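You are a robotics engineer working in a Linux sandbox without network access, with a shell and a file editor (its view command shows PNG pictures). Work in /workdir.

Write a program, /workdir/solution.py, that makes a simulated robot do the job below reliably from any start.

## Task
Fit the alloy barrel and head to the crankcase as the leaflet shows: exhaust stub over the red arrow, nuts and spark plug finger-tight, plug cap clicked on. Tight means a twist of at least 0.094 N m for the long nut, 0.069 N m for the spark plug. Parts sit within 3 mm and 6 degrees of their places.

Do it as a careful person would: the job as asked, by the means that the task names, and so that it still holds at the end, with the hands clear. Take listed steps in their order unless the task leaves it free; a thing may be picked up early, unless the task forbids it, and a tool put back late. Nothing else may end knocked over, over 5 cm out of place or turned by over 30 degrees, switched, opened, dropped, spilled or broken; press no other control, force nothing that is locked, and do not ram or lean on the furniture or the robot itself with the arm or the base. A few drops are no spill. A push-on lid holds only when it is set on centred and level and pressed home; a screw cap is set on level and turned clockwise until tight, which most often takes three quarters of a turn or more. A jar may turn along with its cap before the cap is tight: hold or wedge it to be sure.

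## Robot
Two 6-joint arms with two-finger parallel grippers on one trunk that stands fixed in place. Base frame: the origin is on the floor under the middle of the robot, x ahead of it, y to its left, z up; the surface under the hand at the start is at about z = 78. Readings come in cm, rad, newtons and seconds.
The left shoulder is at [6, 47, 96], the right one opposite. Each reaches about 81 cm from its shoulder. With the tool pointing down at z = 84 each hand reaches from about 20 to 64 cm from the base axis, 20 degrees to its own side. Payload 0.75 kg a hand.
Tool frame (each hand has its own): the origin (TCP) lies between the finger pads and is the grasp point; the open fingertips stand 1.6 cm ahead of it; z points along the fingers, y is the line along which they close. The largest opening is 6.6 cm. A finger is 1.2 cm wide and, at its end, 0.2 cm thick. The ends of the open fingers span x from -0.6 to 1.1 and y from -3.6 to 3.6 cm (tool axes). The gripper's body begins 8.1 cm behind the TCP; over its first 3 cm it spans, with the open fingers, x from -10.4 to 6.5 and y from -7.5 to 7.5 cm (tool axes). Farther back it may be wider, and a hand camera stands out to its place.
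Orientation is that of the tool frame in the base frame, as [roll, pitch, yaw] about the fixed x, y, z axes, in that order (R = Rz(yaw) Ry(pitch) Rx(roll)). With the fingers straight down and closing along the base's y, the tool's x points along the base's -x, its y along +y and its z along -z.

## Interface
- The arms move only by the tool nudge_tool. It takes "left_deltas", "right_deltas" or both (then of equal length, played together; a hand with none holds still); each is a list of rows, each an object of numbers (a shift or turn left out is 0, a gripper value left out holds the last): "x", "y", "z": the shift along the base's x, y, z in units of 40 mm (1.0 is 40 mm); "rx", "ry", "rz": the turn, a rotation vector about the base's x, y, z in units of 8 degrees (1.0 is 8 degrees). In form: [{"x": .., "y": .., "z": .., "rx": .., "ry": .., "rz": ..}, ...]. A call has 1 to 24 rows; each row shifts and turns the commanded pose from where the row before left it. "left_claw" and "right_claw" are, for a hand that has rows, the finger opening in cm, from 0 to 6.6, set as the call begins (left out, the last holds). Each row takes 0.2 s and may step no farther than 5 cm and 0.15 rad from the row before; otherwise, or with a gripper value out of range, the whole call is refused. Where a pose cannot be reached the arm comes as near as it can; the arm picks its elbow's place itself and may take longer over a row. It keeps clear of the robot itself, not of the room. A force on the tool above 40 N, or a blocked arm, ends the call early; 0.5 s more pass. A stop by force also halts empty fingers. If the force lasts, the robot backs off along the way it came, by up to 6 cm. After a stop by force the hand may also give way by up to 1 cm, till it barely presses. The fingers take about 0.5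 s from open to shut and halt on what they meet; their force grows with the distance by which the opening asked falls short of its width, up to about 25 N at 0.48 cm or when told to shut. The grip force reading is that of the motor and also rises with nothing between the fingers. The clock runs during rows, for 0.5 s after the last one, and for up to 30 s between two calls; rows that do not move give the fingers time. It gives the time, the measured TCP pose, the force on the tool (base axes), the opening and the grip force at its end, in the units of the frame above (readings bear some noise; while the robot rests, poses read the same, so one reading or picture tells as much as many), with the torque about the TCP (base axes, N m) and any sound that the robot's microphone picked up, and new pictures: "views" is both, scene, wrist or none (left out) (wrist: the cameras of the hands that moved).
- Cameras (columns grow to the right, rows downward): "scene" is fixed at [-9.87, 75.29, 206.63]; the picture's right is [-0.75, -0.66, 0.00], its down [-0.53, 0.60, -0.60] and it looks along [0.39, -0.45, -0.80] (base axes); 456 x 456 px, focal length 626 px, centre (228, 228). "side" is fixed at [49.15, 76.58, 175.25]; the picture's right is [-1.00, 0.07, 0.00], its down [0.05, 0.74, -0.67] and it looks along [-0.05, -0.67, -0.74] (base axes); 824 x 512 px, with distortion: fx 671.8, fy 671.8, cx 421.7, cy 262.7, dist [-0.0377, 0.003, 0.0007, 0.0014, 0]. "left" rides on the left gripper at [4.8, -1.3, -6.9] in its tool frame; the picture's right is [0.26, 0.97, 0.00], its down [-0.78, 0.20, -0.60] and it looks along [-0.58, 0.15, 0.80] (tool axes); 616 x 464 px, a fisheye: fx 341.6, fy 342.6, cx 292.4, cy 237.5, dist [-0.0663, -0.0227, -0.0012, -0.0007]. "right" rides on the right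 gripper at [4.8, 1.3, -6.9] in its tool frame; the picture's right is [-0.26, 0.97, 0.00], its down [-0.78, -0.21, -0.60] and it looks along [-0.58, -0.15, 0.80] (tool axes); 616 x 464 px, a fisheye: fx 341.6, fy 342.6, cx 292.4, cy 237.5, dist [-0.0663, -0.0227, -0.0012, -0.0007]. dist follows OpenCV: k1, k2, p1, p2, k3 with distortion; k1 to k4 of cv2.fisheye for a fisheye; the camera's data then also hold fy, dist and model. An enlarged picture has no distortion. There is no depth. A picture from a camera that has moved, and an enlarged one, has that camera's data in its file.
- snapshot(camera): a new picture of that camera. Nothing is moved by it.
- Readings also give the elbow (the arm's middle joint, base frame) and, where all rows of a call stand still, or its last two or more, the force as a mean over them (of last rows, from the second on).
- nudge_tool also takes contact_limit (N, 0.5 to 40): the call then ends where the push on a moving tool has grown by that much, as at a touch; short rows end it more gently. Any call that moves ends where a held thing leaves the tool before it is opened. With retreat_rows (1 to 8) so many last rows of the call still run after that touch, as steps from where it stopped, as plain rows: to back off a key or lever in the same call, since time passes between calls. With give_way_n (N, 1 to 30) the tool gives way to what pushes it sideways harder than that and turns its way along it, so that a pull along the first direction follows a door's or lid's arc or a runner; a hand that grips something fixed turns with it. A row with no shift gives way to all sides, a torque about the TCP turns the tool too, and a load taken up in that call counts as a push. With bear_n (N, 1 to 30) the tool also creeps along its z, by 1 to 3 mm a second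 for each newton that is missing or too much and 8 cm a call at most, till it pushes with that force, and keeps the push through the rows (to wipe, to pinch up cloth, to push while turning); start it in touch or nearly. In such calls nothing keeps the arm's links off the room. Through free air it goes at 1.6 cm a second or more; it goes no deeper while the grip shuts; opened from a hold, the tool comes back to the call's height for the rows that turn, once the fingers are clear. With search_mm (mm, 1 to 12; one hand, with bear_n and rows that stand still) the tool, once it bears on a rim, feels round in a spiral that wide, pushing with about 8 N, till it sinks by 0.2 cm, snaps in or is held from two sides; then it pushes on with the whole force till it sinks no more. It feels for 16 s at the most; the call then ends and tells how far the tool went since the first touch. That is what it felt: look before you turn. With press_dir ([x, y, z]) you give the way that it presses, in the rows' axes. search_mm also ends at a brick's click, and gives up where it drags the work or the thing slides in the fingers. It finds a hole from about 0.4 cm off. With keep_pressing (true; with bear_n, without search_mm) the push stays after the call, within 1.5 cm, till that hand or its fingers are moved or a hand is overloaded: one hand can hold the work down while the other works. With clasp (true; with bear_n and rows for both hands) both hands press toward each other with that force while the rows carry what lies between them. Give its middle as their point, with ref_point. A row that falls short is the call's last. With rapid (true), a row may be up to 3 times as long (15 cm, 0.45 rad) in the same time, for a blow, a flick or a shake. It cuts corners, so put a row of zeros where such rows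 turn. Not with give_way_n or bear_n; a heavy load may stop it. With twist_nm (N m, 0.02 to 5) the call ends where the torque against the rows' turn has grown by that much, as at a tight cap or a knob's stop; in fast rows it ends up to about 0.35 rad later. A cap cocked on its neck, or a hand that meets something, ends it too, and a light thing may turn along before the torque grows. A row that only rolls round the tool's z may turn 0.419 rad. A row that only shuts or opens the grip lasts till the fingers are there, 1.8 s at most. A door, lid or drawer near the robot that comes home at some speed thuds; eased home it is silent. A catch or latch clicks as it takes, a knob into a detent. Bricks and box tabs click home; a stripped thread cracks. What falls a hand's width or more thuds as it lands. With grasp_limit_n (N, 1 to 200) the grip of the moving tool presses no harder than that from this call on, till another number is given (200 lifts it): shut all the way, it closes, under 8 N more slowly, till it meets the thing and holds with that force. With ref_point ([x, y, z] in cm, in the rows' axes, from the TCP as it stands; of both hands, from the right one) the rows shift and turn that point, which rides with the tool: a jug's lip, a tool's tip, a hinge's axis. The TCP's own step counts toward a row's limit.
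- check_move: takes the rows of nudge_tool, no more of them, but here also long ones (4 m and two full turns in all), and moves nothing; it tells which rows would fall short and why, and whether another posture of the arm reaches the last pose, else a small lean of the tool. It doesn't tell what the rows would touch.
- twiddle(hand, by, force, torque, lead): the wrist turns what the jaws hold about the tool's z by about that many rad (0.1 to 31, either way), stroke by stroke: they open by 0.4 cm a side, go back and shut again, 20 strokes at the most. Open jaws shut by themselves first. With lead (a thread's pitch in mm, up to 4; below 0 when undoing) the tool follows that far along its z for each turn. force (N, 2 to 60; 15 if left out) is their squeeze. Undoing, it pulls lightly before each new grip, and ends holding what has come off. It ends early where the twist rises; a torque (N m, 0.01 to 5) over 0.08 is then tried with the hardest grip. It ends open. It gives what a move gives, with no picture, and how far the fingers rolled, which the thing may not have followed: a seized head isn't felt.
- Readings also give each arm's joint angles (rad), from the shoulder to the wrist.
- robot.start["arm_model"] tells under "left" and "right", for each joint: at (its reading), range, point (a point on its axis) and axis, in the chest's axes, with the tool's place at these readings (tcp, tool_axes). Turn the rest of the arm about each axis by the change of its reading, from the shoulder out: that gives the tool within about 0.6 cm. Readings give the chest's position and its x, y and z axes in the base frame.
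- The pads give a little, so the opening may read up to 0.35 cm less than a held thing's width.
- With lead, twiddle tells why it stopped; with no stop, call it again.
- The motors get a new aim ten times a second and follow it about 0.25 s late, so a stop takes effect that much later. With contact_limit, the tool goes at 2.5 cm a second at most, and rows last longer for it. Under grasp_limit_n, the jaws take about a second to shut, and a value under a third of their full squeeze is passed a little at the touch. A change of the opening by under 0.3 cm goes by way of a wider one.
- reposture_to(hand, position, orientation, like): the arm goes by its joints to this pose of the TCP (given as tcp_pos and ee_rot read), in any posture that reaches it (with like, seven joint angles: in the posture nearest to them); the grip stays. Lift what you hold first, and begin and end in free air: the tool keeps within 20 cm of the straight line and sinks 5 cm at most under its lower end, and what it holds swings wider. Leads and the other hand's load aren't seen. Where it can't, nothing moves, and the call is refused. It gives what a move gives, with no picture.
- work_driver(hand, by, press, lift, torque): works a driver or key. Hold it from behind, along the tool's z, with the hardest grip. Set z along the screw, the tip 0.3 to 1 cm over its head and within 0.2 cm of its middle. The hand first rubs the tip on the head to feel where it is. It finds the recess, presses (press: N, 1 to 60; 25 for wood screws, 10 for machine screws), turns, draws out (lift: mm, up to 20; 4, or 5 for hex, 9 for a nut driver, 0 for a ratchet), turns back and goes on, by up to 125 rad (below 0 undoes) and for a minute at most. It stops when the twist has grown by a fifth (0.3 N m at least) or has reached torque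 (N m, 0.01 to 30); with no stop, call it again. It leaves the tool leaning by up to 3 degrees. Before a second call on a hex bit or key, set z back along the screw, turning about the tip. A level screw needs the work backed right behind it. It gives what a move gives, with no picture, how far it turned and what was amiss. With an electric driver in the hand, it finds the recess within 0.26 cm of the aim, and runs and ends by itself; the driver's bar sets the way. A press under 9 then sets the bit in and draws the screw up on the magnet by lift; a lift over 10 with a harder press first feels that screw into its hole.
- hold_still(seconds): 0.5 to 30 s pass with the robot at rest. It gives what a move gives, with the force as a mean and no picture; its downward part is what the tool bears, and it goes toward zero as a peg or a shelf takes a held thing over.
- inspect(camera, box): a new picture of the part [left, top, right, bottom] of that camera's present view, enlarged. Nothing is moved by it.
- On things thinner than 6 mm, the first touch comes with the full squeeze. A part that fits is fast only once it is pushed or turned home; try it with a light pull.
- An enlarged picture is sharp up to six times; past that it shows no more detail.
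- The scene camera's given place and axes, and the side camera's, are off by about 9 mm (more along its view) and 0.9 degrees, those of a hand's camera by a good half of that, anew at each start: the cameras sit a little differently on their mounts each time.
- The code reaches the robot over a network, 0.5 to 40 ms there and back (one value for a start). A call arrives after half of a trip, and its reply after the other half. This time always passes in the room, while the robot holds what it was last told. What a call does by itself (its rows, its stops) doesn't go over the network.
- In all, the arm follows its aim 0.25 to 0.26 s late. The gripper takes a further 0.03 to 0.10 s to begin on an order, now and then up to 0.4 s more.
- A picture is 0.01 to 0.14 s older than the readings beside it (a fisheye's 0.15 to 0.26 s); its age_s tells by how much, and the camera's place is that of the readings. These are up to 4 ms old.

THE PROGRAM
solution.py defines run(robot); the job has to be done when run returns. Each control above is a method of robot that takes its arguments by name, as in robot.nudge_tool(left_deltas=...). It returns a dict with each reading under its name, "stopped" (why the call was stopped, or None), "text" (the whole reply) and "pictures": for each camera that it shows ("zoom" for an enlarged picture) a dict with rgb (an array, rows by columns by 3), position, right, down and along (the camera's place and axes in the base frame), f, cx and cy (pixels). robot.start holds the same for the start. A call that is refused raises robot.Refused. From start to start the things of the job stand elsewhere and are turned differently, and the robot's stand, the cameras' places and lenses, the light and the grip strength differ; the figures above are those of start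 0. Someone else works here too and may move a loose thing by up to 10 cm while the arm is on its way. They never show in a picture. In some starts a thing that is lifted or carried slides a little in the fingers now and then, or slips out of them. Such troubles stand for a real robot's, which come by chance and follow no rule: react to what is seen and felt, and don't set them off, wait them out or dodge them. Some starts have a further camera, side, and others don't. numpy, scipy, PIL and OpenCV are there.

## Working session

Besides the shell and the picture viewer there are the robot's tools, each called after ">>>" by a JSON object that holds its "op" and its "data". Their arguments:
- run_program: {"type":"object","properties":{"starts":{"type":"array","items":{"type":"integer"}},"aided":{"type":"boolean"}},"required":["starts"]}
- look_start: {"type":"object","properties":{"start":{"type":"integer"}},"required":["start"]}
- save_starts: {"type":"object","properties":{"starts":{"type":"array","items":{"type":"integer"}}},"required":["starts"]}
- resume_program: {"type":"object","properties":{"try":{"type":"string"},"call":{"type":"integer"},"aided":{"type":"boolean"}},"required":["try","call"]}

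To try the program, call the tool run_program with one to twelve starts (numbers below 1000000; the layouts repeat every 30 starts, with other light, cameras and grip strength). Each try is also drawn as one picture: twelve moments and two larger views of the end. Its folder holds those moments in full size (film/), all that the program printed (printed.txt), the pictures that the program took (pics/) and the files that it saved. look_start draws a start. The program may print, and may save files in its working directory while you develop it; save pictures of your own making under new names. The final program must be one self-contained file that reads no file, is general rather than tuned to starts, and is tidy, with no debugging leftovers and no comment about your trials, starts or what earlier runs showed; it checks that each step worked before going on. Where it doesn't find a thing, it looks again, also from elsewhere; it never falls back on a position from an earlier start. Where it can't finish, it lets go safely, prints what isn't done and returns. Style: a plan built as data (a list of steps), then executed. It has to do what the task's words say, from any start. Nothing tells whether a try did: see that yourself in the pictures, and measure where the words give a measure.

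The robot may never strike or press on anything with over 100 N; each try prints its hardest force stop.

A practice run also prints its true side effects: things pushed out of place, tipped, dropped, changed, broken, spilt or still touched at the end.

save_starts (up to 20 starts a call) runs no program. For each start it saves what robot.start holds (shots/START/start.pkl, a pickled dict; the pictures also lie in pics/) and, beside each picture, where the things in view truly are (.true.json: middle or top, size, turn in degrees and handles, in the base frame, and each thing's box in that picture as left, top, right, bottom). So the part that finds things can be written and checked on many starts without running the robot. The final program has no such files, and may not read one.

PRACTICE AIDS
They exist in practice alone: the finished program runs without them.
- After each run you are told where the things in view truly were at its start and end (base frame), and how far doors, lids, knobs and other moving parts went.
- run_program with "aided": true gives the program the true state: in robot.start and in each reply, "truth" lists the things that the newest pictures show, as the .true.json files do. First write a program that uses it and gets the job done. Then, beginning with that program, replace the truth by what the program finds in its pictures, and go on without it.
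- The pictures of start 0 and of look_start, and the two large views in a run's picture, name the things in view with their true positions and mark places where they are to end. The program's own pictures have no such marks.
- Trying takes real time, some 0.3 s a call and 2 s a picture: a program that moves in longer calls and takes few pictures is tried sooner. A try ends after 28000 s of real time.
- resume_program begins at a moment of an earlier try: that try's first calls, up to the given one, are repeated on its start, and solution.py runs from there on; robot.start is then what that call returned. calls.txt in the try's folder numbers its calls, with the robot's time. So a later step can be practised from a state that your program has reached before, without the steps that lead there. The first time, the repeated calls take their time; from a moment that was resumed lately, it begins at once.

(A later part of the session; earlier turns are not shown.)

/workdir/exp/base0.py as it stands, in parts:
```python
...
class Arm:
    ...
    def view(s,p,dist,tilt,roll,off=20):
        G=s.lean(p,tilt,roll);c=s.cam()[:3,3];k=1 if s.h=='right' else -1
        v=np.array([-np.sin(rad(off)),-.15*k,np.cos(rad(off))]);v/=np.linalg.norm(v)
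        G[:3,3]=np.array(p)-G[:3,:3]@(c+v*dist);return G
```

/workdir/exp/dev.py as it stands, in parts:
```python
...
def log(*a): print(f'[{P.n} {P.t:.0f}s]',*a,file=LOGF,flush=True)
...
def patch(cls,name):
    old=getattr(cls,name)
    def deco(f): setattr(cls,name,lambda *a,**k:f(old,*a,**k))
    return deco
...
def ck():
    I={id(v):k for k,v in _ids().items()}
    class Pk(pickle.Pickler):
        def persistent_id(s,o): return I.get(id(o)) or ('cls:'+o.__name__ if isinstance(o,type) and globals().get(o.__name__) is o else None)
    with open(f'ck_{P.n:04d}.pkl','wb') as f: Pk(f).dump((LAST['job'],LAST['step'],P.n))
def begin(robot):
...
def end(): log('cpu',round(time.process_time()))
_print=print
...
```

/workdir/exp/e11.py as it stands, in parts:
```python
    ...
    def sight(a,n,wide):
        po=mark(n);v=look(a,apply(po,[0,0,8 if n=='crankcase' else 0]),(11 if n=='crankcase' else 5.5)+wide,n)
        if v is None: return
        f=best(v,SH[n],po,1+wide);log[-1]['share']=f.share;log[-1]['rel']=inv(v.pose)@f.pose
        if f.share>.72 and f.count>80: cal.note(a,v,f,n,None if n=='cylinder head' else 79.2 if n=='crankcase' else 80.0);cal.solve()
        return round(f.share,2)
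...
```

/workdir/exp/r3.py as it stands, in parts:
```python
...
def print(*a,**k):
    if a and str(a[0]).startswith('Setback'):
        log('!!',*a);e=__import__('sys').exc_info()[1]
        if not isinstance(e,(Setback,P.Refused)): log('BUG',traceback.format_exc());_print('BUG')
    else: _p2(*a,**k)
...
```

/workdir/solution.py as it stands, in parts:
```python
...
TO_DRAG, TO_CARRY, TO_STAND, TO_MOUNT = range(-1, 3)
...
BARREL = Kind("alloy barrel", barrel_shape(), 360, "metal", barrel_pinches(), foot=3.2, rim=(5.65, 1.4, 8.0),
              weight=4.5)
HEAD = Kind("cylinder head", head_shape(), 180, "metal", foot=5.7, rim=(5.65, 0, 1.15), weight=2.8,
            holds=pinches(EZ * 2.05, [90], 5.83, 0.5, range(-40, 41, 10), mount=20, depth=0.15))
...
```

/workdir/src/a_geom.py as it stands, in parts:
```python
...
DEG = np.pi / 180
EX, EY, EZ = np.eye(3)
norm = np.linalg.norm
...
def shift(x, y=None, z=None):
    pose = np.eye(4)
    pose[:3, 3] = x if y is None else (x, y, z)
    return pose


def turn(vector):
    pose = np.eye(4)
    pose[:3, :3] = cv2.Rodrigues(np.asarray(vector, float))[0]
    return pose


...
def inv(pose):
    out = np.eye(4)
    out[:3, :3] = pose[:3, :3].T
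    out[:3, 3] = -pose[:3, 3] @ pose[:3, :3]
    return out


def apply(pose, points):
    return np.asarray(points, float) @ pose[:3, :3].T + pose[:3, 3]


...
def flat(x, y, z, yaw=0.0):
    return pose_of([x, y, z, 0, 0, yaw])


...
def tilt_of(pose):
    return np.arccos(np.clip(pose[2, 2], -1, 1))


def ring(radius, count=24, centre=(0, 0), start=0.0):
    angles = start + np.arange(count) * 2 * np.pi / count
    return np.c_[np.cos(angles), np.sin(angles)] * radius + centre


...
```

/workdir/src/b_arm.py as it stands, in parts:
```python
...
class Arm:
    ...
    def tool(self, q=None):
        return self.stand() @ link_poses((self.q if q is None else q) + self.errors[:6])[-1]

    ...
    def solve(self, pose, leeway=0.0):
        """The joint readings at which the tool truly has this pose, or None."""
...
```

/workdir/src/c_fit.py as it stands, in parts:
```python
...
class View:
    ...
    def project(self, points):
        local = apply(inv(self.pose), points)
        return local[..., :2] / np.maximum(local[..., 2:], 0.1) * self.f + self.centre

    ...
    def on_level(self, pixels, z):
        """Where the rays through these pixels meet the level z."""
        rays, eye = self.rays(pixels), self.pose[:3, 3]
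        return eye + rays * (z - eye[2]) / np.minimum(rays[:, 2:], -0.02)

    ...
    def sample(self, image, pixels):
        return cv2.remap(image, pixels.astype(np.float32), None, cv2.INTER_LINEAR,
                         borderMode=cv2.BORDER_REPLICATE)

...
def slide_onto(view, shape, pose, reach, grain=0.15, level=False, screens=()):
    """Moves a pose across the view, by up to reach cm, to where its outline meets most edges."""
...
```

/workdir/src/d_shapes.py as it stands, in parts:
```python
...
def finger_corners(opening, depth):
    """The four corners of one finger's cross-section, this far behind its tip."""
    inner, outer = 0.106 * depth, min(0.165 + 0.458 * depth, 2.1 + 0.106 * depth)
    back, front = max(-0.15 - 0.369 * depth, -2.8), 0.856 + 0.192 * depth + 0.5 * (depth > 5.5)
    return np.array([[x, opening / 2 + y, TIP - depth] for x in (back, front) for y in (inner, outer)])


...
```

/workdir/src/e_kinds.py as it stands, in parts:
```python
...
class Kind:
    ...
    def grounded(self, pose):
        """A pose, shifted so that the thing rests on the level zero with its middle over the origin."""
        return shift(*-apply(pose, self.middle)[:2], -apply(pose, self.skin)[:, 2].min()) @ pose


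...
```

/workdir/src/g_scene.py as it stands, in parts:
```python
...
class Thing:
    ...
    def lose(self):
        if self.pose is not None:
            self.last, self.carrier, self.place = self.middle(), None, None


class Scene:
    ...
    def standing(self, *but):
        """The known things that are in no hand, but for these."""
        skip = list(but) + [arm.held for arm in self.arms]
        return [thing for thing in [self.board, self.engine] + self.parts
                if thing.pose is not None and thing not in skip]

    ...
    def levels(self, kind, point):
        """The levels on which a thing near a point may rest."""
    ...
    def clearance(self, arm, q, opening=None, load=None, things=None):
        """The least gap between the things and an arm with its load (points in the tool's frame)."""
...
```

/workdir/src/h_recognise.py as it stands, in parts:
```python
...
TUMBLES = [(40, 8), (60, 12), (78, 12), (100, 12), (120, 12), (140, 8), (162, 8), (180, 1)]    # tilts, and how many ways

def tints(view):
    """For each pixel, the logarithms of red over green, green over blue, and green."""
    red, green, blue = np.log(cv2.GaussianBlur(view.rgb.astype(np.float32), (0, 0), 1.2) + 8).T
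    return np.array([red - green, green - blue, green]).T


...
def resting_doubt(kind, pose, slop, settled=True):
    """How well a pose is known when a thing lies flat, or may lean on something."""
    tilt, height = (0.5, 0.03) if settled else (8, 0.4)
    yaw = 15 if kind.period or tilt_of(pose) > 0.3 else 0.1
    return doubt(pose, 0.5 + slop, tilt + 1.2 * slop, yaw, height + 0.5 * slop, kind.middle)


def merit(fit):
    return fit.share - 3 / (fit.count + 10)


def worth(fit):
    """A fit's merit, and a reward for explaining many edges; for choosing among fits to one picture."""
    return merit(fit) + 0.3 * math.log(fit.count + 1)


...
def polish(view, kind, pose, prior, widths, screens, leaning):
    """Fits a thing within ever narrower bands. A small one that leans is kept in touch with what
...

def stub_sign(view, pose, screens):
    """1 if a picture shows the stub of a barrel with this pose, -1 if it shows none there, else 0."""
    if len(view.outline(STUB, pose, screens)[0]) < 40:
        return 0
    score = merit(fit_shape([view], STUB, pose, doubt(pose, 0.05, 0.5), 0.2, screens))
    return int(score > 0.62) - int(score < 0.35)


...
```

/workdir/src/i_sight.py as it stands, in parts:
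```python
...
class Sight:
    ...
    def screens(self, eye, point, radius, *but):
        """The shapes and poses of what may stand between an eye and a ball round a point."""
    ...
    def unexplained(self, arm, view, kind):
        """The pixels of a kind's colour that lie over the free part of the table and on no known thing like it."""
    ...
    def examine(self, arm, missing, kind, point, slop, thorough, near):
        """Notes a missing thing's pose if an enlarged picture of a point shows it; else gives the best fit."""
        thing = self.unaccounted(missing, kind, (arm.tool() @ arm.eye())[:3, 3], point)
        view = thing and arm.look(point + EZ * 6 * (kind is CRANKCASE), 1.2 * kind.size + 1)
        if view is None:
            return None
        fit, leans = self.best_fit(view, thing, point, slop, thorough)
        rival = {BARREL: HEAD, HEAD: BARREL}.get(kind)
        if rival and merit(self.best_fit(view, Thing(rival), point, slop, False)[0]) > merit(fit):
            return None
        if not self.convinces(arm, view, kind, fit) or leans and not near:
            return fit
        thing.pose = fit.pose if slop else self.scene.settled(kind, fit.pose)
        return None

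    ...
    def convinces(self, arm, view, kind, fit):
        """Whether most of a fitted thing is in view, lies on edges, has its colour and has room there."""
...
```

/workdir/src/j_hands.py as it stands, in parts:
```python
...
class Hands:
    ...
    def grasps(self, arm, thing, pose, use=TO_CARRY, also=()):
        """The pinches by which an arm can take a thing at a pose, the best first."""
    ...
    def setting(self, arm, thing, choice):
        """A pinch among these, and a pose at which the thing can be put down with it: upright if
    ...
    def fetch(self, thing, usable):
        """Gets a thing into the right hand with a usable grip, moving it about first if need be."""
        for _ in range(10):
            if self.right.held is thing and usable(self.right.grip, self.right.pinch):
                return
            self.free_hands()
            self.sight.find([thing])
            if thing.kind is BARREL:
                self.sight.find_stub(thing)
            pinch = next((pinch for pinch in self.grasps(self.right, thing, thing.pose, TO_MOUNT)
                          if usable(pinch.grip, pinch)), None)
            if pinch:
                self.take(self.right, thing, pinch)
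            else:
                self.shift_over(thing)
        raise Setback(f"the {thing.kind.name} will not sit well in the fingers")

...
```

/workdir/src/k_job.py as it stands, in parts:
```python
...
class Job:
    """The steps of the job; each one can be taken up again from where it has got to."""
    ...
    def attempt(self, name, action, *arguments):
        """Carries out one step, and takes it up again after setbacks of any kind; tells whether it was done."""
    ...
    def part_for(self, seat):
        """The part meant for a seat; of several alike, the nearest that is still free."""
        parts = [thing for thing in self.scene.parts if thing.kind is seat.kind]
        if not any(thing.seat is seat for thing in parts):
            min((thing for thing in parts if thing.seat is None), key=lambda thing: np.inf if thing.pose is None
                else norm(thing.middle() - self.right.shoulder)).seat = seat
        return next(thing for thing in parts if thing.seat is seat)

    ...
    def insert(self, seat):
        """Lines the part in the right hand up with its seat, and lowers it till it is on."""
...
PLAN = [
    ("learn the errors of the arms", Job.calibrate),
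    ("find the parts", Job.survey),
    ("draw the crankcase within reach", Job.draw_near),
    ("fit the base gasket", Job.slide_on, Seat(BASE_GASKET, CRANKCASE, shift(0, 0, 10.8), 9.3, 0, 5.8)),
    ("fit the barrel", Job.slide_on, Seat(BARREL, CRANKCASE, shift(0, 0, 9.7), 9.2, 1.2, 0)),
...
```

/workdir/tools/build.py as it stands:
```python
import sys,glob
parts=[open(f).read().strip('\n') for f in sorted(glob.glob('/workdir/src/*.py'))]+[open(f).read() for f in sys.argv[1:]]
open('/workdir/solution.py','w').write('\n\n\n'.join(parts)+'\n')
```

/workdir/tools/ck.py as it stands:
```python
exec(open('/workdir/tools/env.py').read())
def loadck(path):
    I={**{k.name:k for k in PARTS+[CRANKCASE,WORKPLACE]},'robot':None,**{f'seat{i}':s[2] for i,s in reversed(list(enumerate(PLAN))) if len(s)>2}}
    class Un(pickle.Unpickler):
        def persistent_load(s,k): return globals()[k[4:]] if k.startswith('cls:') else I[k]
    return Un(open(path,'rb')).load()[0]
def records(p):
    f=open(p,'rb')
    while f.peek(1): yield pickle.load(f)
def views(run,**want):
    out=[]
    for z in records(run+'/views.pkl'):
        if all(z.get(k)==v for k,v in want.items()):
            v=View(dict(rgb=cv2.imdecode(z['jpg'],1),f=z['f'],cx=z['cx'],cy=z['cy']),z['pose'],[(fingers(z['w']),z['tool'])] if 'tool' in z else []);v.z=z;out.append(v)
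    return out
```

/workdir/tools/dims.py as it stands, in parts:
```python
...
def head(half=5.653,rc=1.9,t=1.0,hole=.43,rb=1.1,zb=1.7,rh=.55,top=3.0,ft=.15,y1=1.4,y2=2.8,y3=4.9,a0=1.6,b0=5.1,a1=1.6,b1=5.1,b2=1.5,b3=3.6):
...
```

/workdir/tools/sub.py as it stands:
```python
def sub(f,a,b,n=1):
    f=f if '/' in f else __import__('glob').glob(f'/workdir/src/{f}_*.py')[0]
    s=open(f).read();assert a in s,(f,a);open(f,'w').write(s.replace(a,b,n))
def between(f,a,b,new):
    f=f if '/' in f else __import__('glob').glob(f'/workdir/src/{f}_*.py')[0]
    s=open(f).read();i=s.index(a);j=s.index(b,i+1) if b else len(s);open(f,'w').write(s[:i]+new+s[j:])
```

```bash
cd /workdir && export OMP_NUM_THREADS=1 OPENBLAS_NUM_THREADS=1 && cp keep/src_053/h_recognise.py src/ && cat > /tmp/e2.py <<'E'
import sys;sys.path.insert(0,'tools')
from sub import *
sub('h','''

def tints(''','''TUMBLES = {40: 8, 60: 12, 78: 12, 95: 12, 115: 12, 138: 8, 162: 8, 180: 1}     # tilts, and about how many axes


def tints(''')
sub('h','''def stub_sign(''','''def recognise_tumbled(view, kind, point, levels, screens, mask):
    """The best fit of a large thing that has fallen over, and the share of it that a mask covers."""
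    def cover(pose):
        return view.sample(mask, view.project(apply(pose, kind.skin[None, ::5]))).mean()

    def improve(pose):
        return polish(view, kind, pose, resting_doubt(kind, pose, 0.5, False), (0.55, 0.2), screens, True)

    mask, pixel, tried = mask.astype(np.float32), view.project(point), []
    axes = np.concatenate([ring(tilt * DEG, count) for tilt, count in TUMBLES.items()])
    for level, axis, yaw in itertools.product(levels[:2], axes, np.arange(0, np.pi, 15 * DEG)):
        guess = kind.grounded(turn(EZ * yaw) @ turn([*axis, 0]))
        anchor = apply(guess, kind.middle)
        pose = shift(view.on_level(pixel, level + anchor[2])[0] - anchor) @ guess
        pose, score = slide_onto(view, kind.shape, pose, 3.0, 0.26, True, screens)
        tried.append((score * cover(pose), pose))
    fits = [improve(pose) for _, pose in sorted(tried, key=lambda entry: -entry[0])[:24]]
    for count in (8, 3, 1):
        fits = [improve(fit.pose) for fit in sorted(fits, key=lambda fit: -worth(fit) - cover(fit.pose))[:count]]
    return fits[0], cover(fits[0].pose)


def stub_sign(''')
E
python3 /tmp/e2.py
cat > /tmp/b.py <<'E'
exec(open('tools/ck.py').read())
ims=[]
for run,n0 in [(('608',747),('629',199),('613',206))[int(k)] for k in sys.argv[1]]:
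    job=loadck(f'runs/055_start{run}/ck_{n0:04d}.pkl');head=job.scene.parts[3];S=job.sight;H=job.hands
    for a in job.scene.arms: a.held=None
    head.lose()
    vs=[v for v in views('runs/055_start'+run,kind='cylinder head') if n0<v.z['n']<n0+(400 if run=='613' else 140)]
    for v in vs:
        t=[x for x in v.z['truth'] if x['name']=='cylinder head']
        if not t: continue
        t=t[0];p=v.on_level(v.size/2,80.9)[0]
        t0=time.time();S.woods[job.right]=v.z['wood']
        sc=S.screens(v.pose[:3,3],p,HEAD.size,head)
        fit,c=recognise_tumbled(v,HEAD,p,job.scene.levels(HEAD,p),sc,S.unexplained(job.right,v,HEAD));ok=S.convinces(job.right,v,HEAD,fit)
        print(run,v.z['n'],f'm{merit(fit):.2f} n{fit.count} c{c:.2f}',int(ok),'err',round(norm(apply(fit.pose,HEAD.middle)-t['centre']),1),round(tilt_of(fit.pose)/DEG),'off',round(norm(v.on_level(v.size/2,t['centre'][2])[0]-t['centre']),1),round(time.time()-t0,1))
E
python3 /tmp/b.py 01 > /tmp/o1 & python3 /tmp/b.py 2 > /tmp/o2; wait; cat /tmp/o1 /tmp/o2
```

```text
608 790 m0.26 n83 c0.21 0 err 79.0 43 off 80.1 3.3
608 796 m0.98 n256 c0.66 1 err 0.3 178 off 3.1 3.8
608 828 m0.98 n188 c0.56 1 err 0.3 178 off 2.9 3.4
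608 839 m0.97 n281 c0.65 1 err 0.3 177 off 5.6 6.1
608 846 m0.97 n278 c0.56 1 err 0.2 178 off 2.3 4.7
608 856 m0.98 n278 c0.60 1 err 0.3 178 off 2.0 4.1
608 862 m0.96 n240 c0.58 1 err 0.3 178 off 1.1 3.4
608 867 m0.38 n113 c0.04 0 err 85.6 135 off 90.5 3.2
608 876 m0.98 n257 c0.67 1 err 0.3 178 off 0.5 3.1
608 879 m0.99 n249 c0.57 1 err 0.3 177 off 0.3 3.5
608 883 m0.98 n225 c0.56 1 err 0.3 178 off 1.4 3.4
629 221 m0.50 n140 c0.44 0 err 4.6 113 off 14.0 3.3
629 225 m0.87 n142 c0.34 0 err 1.2 177 off 4.2 2.8
629 234 m0.29 n94 c0.63 0 err 85.1 167 off 85.6 4.0
629 245 m0.94 n240 c0.52 1 err 1.1 177 off 1.7 3.7
629 249 m0.98 n161 c0.53 1 err 1.1 177 off 3.7 2.9
629 250 m0.67 n185 c0.25 0 err 33.4 80 off 29.6 4.4
629 262 m0.70 n219 c0.12 0 err 89.2 96 off 97.9 3.8
629 266 m0.94 n272 c0.57 1 err 1.0 177 off 1.0 3.8
629 282 m0.44 n84 c0.21 0 err 4.0 60 off 2.7 3.0
629 285 m0.94 n210 c0.49 1 err 1.1 177 off 0.3 3.6
629 296 m0.91 n229 c0.52 1 err 1.1 177 off 1.9 4.4
629 300 m0.89 n138 c0.35 0 err 1.1 177 off 1.4 3.1
629 311 m0.98 n236 c0.69 1 err 1.0 177 off 1.3 3.6
629 314 m0.97 n210 c0.58 1 err 1.1 177 off 0.4 3.4
629 327 m0.50 n157 c0.47 0 err 5.8 91 off 6.8 6.1
629 330 m0.97 n169 c0.54 1 err 1.1 177 off 1.4 3.3
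613 215 m0.86 n176 c0.87 1 err 2.6 87 off 4.7 3.6
613 219 m0.70 n248 c0.67 0 err 4.1 76 off 3.3 4.2
613 223 m0.64 n216 c0.31 0 err 4.4 59 off 1.1 4.3
613 263 m0.69 n239 c0.31 0 err 87.4 114 off 87.8 3.6
613 282 m0.82 n283 c0.72 1 err 0.2 73 off 4.0 3.9
613 290 m0.50 n191 c0.42 0 err 2.0 49 off 4.1 4.1
613 293 m0.76 n348 c0.49 1 err 0.1 73 off 1.8 3.6
613 306 m0.84 n150 c0.49 0 err 1.2 76 off 1.5 2.6
613 332 m0.74 n288 c0.26 1 err 8.5 73 off 5.2 3.9
613 354 m0.47 n165 c0.43 0 err 3.0 95 off 6.6 3.6
613 358 m0.67 n112 c0.00 0 err 64.6 106 off 59.8 3.1
613 362 m0.57 n103 c0.46 0 err 7.7 148 off 5.4 3.8
613 366 m0.78 n313 c0.37 1 err 0.2 73 off 1.4 3.6
613 395 m0.78 n318 c0.84 1 err 0.4 73 off 2.0 3.5
613 434 m0.66 n198 c0.59 0 err 3.6 114 off 6.1 3.4
613 438 m0.35 n147 c0.51 0 err 3.5 48 off 4.5 3.8
613 439 m0.77 n241 c0.14 1 err 10.6 100 off 14.8 3.7
613 464 m0.55 n222 c0.48 0 err 8.2 130 off 2.4 4.6
613 468 m0.56 n158 c0.70 0 err 48.9 132 off 52.2 8.8
613 499 m0.83 n230 c0.86 1 err 0.4 73 off 4.4 4.3
613 507 m0.41 n175 c0.41 0 err 2.9 75 off 3.3 4.6
613 510 m0.53 n185 c0.43 0 err 3.1 115 off 4.1 4.2
613 518 m0.68 n160 c0.63 0 err 35.8 68 off 41.0 3.8
613 573 m0.62 n168 c0.06 0 err 55.9 118 off 61.9 7.8
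613 577 m0.72 n301 c0.54 1 err 0.2 73 off 2.4 4.7
613 580 m0.84 n275 c0.72 1 err 0.4 73 off 1.9 4.3
613 585 m0.22 n82 c0.50 0 err 2.0 106 off 5.0 4.0
613 588 m0.70 n267 c0.82 0 err 1.1 91 off 0.3 4.1
613 595 m0.55 n186 c0.00 0 err 69.6 35 off 72.2 5.1
613 598 m0.66 n262 c0.05 0 err 70.4 145 off 71.8 5.1
```

```bash
cd /workdir && export OMP_NUM_THREADS=1 OPENBLAS_NUM_THREADS=1 && cat > /tmp/e3.py <<'E'
import sys;sys.path.insert(0,'tools')
from sub import *
sub('i','''        rival = {BARREL: HEAD, HEAD: BARREL}.get(kind)
''','''        if kind.weight and thing.last is not None and not self.convinces(arm, view, kind, fit):
            other, cover = recognise_tumbled(
                view, kind, point, self.scene.levels(kind, point),
                self.screens(view.pose[:3, 3], point, kind.size, thing), self.unexplained(arm, view, kind))
            if merit(other) > max(merit(fit), 1.4 - cover):
                fit, leans = other, True
        rival = {BARREL: HEAD, HEAD: BARREL}.get(kind)
''')
sub('j','''            if thing.kind is BARREL:
                self.sight.find_stub''','''            if thing.kind is BARREL and tilt_of(thing.pose) < 1.2:
                self.sight.find_stub''')
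E
python3 /tmp/e3.py
cat > /tmp/c.py <<'E'
exec(open('tools/ck.py').read())
job=loadck('runs/055_start611/ck_0591.pkl');head=job.scene.parts[3];H=job.hands
head.pose=flat(35.3,-33.7,79.2,106*DEG)
os=__import__('os');os.system("awk '/DROP cylinder/{f=1} f' runs/055_start611/log.txt | grep head | head -5")
for v in views('runs/055_start611',kind='cylinder head'):
    if 582<v.z['n']<=591: head.pose=v.z['fit'][0]
t0=time.time();g=list(itertools.islice(H.grasps(job.right,head,head.pose),150));print(len(g),time.time()-t0,head.pose)
for p in g[:4]: print('  ',p.cost,p.under,p.use,p.width,job.right.solve(head.pose@p.pose),(head.pose@p.pose)[2,:3])
if g:
    p,pose=H.setting(job.right,head,g[:3]);print(pose is not None and (pose[:3,3],tilt_of(pose)/DEG,job.right.solve(pose@inv(p.grip))),time.time()-t0)
E
python3 /tmp/c.py
cat > exp/r4.py <<'E'
ATTEMPTS=4
def get(job,seat):
    job.hands.fetch(job.part_for(seat),lambda grip,pinch:pinch.use==TO_MOUNT)
@patch(Hands,'pick')
def _(old,s,arm,thing,pinch):
    try: return old(s,arm,thing,pinch)
    finally:
        log('   picked w',arm.opening,'of',pinch.width,'under',pinch.under,'open',pinch.opening)
def run(robot):
    job,step=begin(robot)
    try:
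        job.attempt('recover',Job.recover);_print(job.attempt('get',get,PLAN[6][2]))
    except Exception: log(traceback.format_exc());_print(traceback.format_exc()[-600:])
    end()
E
python3 tools/build.py exp/dev.py exp/r4.py; echo /workdir/runs/055_start629/ck_0199.pkl > resume.txt; ls fix.py
```

```text
[580 755s]  DROP cylinder head [ 35.28 -33.55  97.63] y105.7 t0.4 engine [ 45.59 -22.7 ]
[582 758s] !! Setback in 'fit the head': d
[591 769s]    examine r cylinder head m0.90 n401 True [ 35.32 -33.6   80.58] y105.9 t0.3 | true [35.3, -33.7, 80.7] y106.0 t0 z[79.2, 82.2]
[591 769s] !! Setback in 'fit the head': neither hand can get at the cylinder head
[599 781s]    examine r cylinder head m0.92 n434 True [ 35.3  -33.58  80.51] y106.0 t0.9 | true [35.3, -33.7, 80.7] y106.0 t0 z[79.2, 82.2]
5 0.04625058174133301 [[ -0.27  -0.96  -0.    35.32]
 [  0.96  -0.27   0.01 -33.61]
 [ -0.01   0.     1.    79.11]
 [  0.     0.     0.     1.  ]]
   2.5 0.0 1 1.78 [ 0.13  0.22  2.18  0.38  0.83 -0.36] [ 0.    0.25 -0.97]
   2.5666666666666664 0.0 1 1.78 [ 0.15  0.32  2.03  0.3   1.03 -0.28] [ 0.17  0.25 -0.95]
   2.5 0.0 1 1.78 [0.13 0.21 2.2  0.38 0.82 2.77] [-0.   -0.25 -0.97]
   2.5666666666666664 0.0 1 1.78 [0.14 0.3  2.06 0.3  1.02 2.85] [-0.17 -0.25 -0.95]
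(array([ 41.15, -53.86,  77.99]), np.float64(0.0), array([-0.27,  0.38,  1.93,  0.03,  0.85, -0.76])) 0.07062387466430664
ls: cannot access 'fix.py': No such file or directory
```

>>> {"op": "resume_program", "data": {"try": "055_start629", "call": 199, "aided": true}}

```text
start 629: the program ran to its end; ended at 432 s after 85 calls; force stops 1, the hardest at 42 N; side effects: te head is still touched; picture: runs/057_start629/film.png
truly, at the start (base frame, cm): crankcase middle [49.0, -6.0, 89.2], turned -90.0 degrees; base gasket middle [36.2, 11.5, 80.1], turned -84.0 degrees; alloy barrel middle [55.7, -28.1, 83.2], turned 59.0 degrees; copper head gasket middle [50.0, 11.0, 80.0], turned -98.0 degrees; cylinder head middle [35.1, -34.4, 80.7], turned 112.0 degrees; long nut middle [33.7, -11.7, 80.7], turned -169.0 degrees; long nut middle [49.7, 27.6, 79.5], turned -103.0 degrees; long nut middle [27.5, 3.1, 79.5], turned 37.0 degrees; long nut middle [28.3, 14.7, 79.5], turned 35.0 degrees; spark plug middle [37.9, 24.0, 82.4], turned 170.0 degrees; plug cap middle [53.7, 27.8, 80.5], turned 120.0 degrees; engine parts board middle [44.0, -6.0, 79.3], turned -90.0 degrees; engine leaflet middle [69.0, 16.9, 91.3], turned -91.0 degrees
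truly, at the end (base frame, cm): crankcase middle [49.0, -6.0, 89.2], turned -90.0 degrees; base gasket middle [36.2, 11.5, 80.1], turned -84.0 degrees; alloy barrel middle [40.9, -52.0, 82.0], turned 4.0 degrees; copper head gasket middle [50.0, 11.0, 80.0], turned -98.0 degrees; cylinder head middle [47.5, -67.6, 96.1], turned 131.0 degrees; long nut middle [33.7, -11.7, 80.7], turned -169.0 degrees; long nut middle [49.7, 27.6, 79.5], turned -103.0 degrees; long nut middle [27.5, 3.1, 79.5], turned 37.0 degrees; long nut middle [28.3, 14.7, 79.5], turned 35.0 degrees; spark plug middle [37.9, 24.0, 82.4], turned 170.0 degrees; plug cap middle [53.7, 27.8, 80.5], turned 120.0 degrees; vice jaw middle [27.0, -69.0, 85.0], slid to 0.0 (shut 0.0, open 8.0); rag middle [62.3, -59.0, 78.3], its own corners [[49.5, -51.7, 78.3], [54.9, -71.4, 78.3], [74.7, -65.9, 78.3], [68.6, -46.4, 78.4]], 100% lying open; vice screw bar middle [19.5, -69.0, 82.6], turned to 0.0 degrees (shut 0.0, open 200.0); funnel middle [84.0, -73.0, 84.2], turned -90.0 degrees; sponge middle [85.0, -50.0, 79.6]
truly, parts that move: vice jaw slides from 0 (shut) to 80 (open) mm: 0 at the start, 0 to 0 on the way, 0 at the end; vice screw bar turns from 0 (shut) to 200 (open) degrees: 0 at the start, 0 to 0 on the way, 0 at the end
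Setback in 'get': the right arm was stopped in row 1 (right hand): the force on the tool passed its limit at 42 N (the readings are from after the stop); the commanded pose is now the measured one
True
```

```bash
cd /workdir && cut -c1-235 runs/057_start629/log.txt; cat tools/mont.py | head -20; python3 tools/mont.py /tmp/m.png 5 0.5 runs/057_start629/o_*.jpg
```

```text
[199 302s] resumed right [-0.19  0.45 -0.26 -0.05  0.13 -0.09]
[199 302s] resumed left [ 0.26 -1.4  -0.33  0.14 -0.1   0.14]
[199 302s]  RECOVER
[205 310s]    refit r crankcase m0.94 n429  d [0.06 0.03 0.02] [-0.2  0.1 -0.2] [49.62 -5.48 89.18] y-89.5 t0.2 | true [49.0, -6.0, 89.2] y-90.0 t0 z[79.2, 99.3] 
[208 313s]    examine r cylinder head m0.03 n28 False [ 51.27 -48.62  79.48] y4.1 t0.8 | true [59.9, -48.3, 79.7] y94.0 t177 z[77.9, 81.5]
[211 322s]   sweep r [ 46.24 -40.72  79.2 ] ['cylinder head']
[214 325s]   sweep r [ 51.34 -56.36  79.2 ] ['cylinder head']
[215 325s]    examine r cylinder head m0.19 n100 False [ 61.27 -47.01  79.5 ] y5.3 t1.0 | true [59.9, -48.3, 79.7] y94.0 t177 z[77.9, 81.5]
[215 325s]    examine r cylinder head m0.91 n241 True [ 60.7  -47.66  79.79] y-85.2 t176.8 | true [59.9, -48.3, 79.7] y94.0 t177 z[77.9, 81.5]
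[216 325s]    examine r cylinder head m0.03 n43 False [ 50.66 -44.83  81.37] y7.0 t19.0 | true [59.9, -48.3, 79.7] y94.0 t177 z[77.9, 81.5]
[219 344s]    examine r cylinder head m0.27 n101 False [ 61.15 -48.53  79.43] y94.8 t0.9 | true [59.9, -48.3, 79.7] y94.0 t177 z[77.9, 81.5]
[219 344s]    examine r cylinder head m0.96 n193 True [ 60.88 -47.65  79.79] y94.8 t176.9 | true [59.9, -48.3, 79.7] y94.0 t177 z[77.9, 81.5]
[219 344s]  PICK right cylinder head [ 60.88 -47.65  79.79] y94.8 t176.9 lean 53 use 0 cost 4.7
[223 355s]    refit r cylinder head m0.98 n221  d [-0.09 -0.03 -0.02] [-0.1 -0.3 -0.3] [ 60.79 -47.68  79.76] y94.5 t176.8 | true [59.9, -48.3, 79.7] y94.0 t177 z[77.9, 81.5] 
[229 361s]   nudge_tool {} stops so far: 1, the hardest at 42 N|stopped in row 1 (right hand): the force on the tool passed its limit at 42 N (the readings are from after the stop); the commanded pose is now the measured one
[229 361s]    picked w 4.48 of 1.15 under 1.4 open 4.65
[229 361s] !! Setback in 'get': the right arm was stopped in row 1 (right hand): the force on the tool passed its limit at 42 N (the readings are from after the stop); the commanded pose is now the measured one
[229 361s]  RECOVER
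[230 362s]   nudge_tool {} stops so far: 1, the hardest at 42 N
[231 364s]   nudge_tool {} stops so far: 1, the hardest at 42 N
[232 365s]   nudge_tool {} stops so far: 1, the hardest at 42 N
[233 365s]   reposture_to {'hand': 'right', 'position': [56.84668494515922, -43.92765517717257, 86.91657380237449], 'like': [0.365, 0.545, 0.0, 1.826, -1.382, 0.894, 0.335], 'orientation': [-2.1618092728635707, -0.20610171463075067, -2
[234 369s]   nudge_tool {} stops so far: 1, the hardest at 42 N
[235 370s]   nudge_tool {} stops so far: 1, the hardest at 42 N
[236 370s]    refit r crankcase m0.93 n643  d [-0.03  0.04  0.03] [-0.  -0.   0.1] [49.58 -5.44 89.19] y-89.4 t0.0 | true [49.0, -6.0, 89.2] y-90.0 t0 z[79.2, 99.3] 
[236 370s]  PICK right cylinder head [ 60.79 -47.68  79.76] y94.5 t176.8 lean 34 use 0 cost 5.9
[237 371s]   nudge_tool {'right_claw': 5.949999999999999} stops so far: 1, the hardest at 42 N
[238 374s]   nudge_tool {} stops so far: 1, the hardest at 42 N
[239 375s]   nudge_tool {} stops so far: 1, the hardest at 42 N
[240 375s]    refit r cylinder head m0.97 n217  d [-0.   -0.06 -0.  ] [ 0.1  0.1 -0.5] [ 60.79 -47.74  79.76] y94.0 t176.9 | true [59.9, -48.3, 79.7] y94.0 t177 z[77.9, 81.5] 
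[241 377s]   nudge_tool {} stops so far: 1, the hardest at 42 N
[241 377s]    settle True 0 [ 0.05 -0.03 -0.01] [ 0.1 -0.1  0.2]
[242 378s]   nudge_tool {} stops so far: 1, the hardest at 42 N
[243 379s]   nudge_tool {} stops so far: 1, the hardest at 42 N
[244 380s]   nudge_tool {} stops so far: 1, the hardest at 42 N
[244 380s]    sink left -0.06 moved [ 0.05 -0.01 -1.73] [-0.1 -0.1  0.2] F [-1.1  0.6  2.1]
[245 381s]   nudge_tool {} stops so far: 1, the hardest at 42 N
[246 382s]   nudge_tool {'right_claw': 0.0} stops so far: 1, the hardest at 42 N
[246 382s]    picked w 3.18 of 1.15 under 1.4 open 5.949999999999999
[247 385s]   nudge_tool {} stops so far: 1, the hardest at 42 N
[248 386s]   nudge_tool {} stops so far: 1, the hardest at 42 N
[249 387s]   nudge_tool {} stops so far: 1, the hardest at 42 N
[250 388s]   nudge_tool {} stops so far: 1, the hardest at 42 N
[251 388s]    grip r cylinder head m0.84 n183  d [0.78 0.57 0.67] [ 1.1 15.   0.7] [ 59.39 -48.44  84.98] y69.5 t124.2 | true [58.4, -49.0, 84.9] y69.0 t123 z[78.2, 91.7] w1.14
[252 394s]   nudge_tool {} stops so far: 1, the hardest at 42 N
[253 395s]   nudge_tool {} stops so far: 1, the hardest at 42 N
[254 395s]    grip r cylinder head m0.81 n121  d [ 0.1   0.14 -0.15] [-1.1 -1.  -0.4] [ 49.52 -67.35  86.12] y135.5 t39.6 | true [48.3, -67.9, 86.0] y136.0 t39 z[79.8, 92.1] w1.14
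[255 398s]   nudge_tool {} stops so far: 1, the hardest at 42 N
[255 398s]    settle True 0 [ 0.13 -0.04  0.19] [-0.2  0.1  0.3]
[256 398s]   nudge_tool {} stops so far: 1, the hardest at 42 N
[257 400s]   nudge_tool {} stops so far: 1, the hardest at 42 N
[258 400s]   nudge_tool {} stops so far: 1, the hardest at 42 N
[259 401s]   nudge_tool {} stops so far: 1, the hardest at 42 N
[260 402s]   nudge_tool {} stops so far: 1, the hardest at 42 N
[261 403s]   nudge_tool {} stops so far: 1, the hardest at 42 N
[261 403s]    sink left 0.04 moved [ 0.03  0.17 -1.33] [-0.5 -0.2  0.1] F [-0.9  2.1  2.6]
[261 403s]  RELEASE cylinder head [ 49.33 -67.34  82.85] y136.0 t39.3 w 1.14 F [-0.9  2.1  2.6]
[262 404s]   nudge_tool {'right_claw': 5.949999999999999} stops so far: 1, the hardest at 42 N
[263 406s]   nudge_tool {} stops so far: 1, the hardest at 42 N
[264 407s]   nudge_tool {} stops so far: 1, the hardest at 42 N
[265 407s]    refit r cylinder head m0.34 n151 BAD d [ 0.49  1.39 -0.04] [ 2.1 -2.1 22.2] [ 49.63 -66.03  82.88] y159.3 t42.3 | true [47.8, -67.6, 79.5] y131.0 t0 z[78.0, 81.0] 
[265 407s]    examine r cylinder head m0.97 n434 True [ 48.99 -67.1   79.57] y131.1 t0.2 | true [47.8, -67.6, 79.5] y131.0 t0 z[78.0, 81.0]
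[265 407s]  PICK right cylinder head [ 48.99 -67.1   79.47] y131.1 t0.0 lean 10 use 2 cost 0.1
[266 409s]   nudge_tool {'right_claw': 6.6} stops so far: 1, the hardest at 42 N
[267 415s]   nudge_tool {} stops so far: 1, the hardest at 42 N
[268 416s]   nudge_tool {} stops so far: 1, the hardest at 42 N
[269 416s]    refit r cylinder head m0.95 n375  d [-0.11 -0.08  0.13] [-0.2  0.1  0.1] [ 48.89 -67.17  79.6 ] y131.2 t0.3 | true [47.8, -67.6, 79.5] y131.0 t0 z[78.0, 81.0] 
[270 417s]   nudge_tool {} stops so far: 1, the hardest at 42 N
[271 418s]   nudge_tool {} stops so far: 1, the hardest at 42 N
[271 418s]    settle True 1 [-0.03 -0.08 -0.04] [-0.2  0.1  0.1]
[272 419s]   nudge_tool {} stops so far: 1, the hardest at 42 N
[273 420s]   nudge_tool {} stops so far: 1, the hardest at 42 N
[274 421s]   nudge_tool {} stops so far: 1, the hardest at 42 N
[274 421s]    sink left -0.06 moved [-0.01  0.02 -1.62] [-0.  -0.2 -0.1] F [ 0.8 -0.2  1.9]
[274 421s]    settle True 0 [-0.04 -0.06 -0.06] [-0.2 -0.1  0. ]
[275 422s]   nudge_tool {'right_claw': 0.0} stops so far: 1, the hardest at 42 N
[275 422s]    picked w 5.84 of 5.83 under 0.0 open 6.6
[276 424s]   nudge_tool {} stops so far: 1, the hardest at 42 N
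[277 425s]   nudge_tool {} stops so far: 1, the hardest at 42 N
[278 426s]   nudge_tool {} stops so far: 1, the hardest at 42 N
[279 427s]   nudge_tool {} stops so far: 1, the hardest at 42 N
[280 428s]   nudge_tool {} stops so far: 1, the hardest at 42 N
[281 430s]   nudge_tool {} stops so far: 1, the hardest at 42 N
[282 431s]   nudge_tool {} stops so far: 1, the hardest at 42 N
[283 432s]   nudge_tool {} stops so far: 1, the hardest at 42 N
[284 432s]    grip r cylinder head m0.88 n321  d [ 0.03  0.02 -0.24] [ 0.1  0.1 -0.1] [ 48.53 -67.07  96.19] y131.3 t1.3 | true [47.5, -67.6, 96.1] y131.0 t1 z[94.4, 97.7] w5.84
[284 432s] cpu 33
import sys
from PIL import Image
def mont(files,out,cols=3,scale=1):
    ims=[Image.open(f).convert('RGB') for f in files]
    ims=[i.resize((int(i.width*scale),int(i.height*scale)),Image.LANCZOS) for i in ims]
    w=max(i.width for i in ims);h=max(i.height for i in ims)
    W=Image.new('RGB',(w*min(cols,len(ims)),h*((len(ims)+cols-1)//cols)))
    for k,i in enumerate(ims): W.paste(i,((k%cols)*w,(k//cols)*h))
    W.save(out)
if __name__=='__main__':
    mont(sys.argv[4:],sys.argv[1],int(sys.argv[2]),float(sys.argv[3]))
```

View /tmp/m.png

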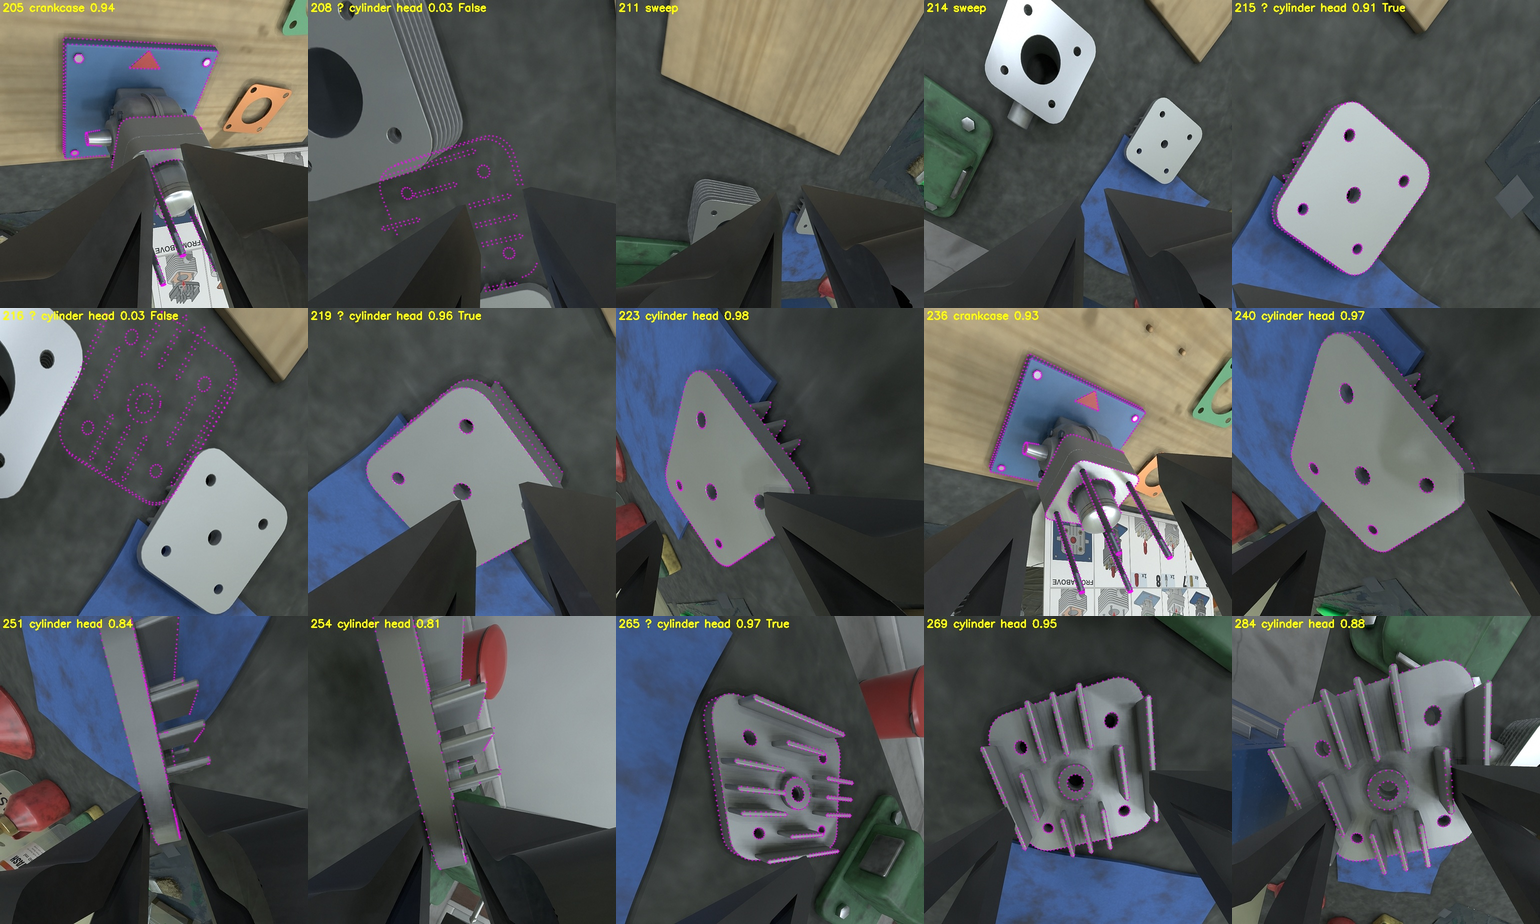

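```bash
cd /workdir && export OMP_NUM_THREADS=1 OPENBLAS_NUM_THREADS=1 && cat > /tmp/c.py <<'E'
exec(open('tools/ck.py').read())
job=loadck('runs/057_start629/ck_0229.pkl');head=job.scene.parts[3];a=job.right
print('tool',a.tool()[:3,3],'aimed',head.misses[-1][:3,3],a.force,a.torque,a.opening)
for T in (a.tool(),head.misses[-1]):
  for m in (1,-1):
    p=apply(inv(head.pose)@T,finger_corners(4.65,0)*[1,m,1]);print(norm(p[:,:2],axis=1),np.degrees(np.arctan2(p[:,1],p[:,0])),p[:,2])
print(job.scene.clearance(a,a.q,4.65,None,job.scene.standing(head)))
E
python3 /tmp/c.py
```

```text
tool [ 56.63 -44.05  83.87] aimed [ 56.28 -44.18  81.29] [-1.1  0.5  3.8] [-0.04  0.03 -0.1 ] 4.48
[5.55 5.66 5.66 5.77] [-47.73 -47.85 -57.9  -57.84] [-0.05  0.08 -0.16 -0.03]
[2.65 2.55 2.74 2.64] [-40.62 -40.07 -61.91 -62.22] [-3.65 -3.78 -3.76 -3.89]
[5.9  6.   6.04 6.15] [-49.84 -49.91 -59.34 -59.25] [2.53 2.66 2.42 2.54]
[2.92 2.82 3.08 2.97] [-45.58 -45.26 -64.53 -64.91] [-1.03 -1.16 -1.14 -1.27]
1.7319539512856217
```

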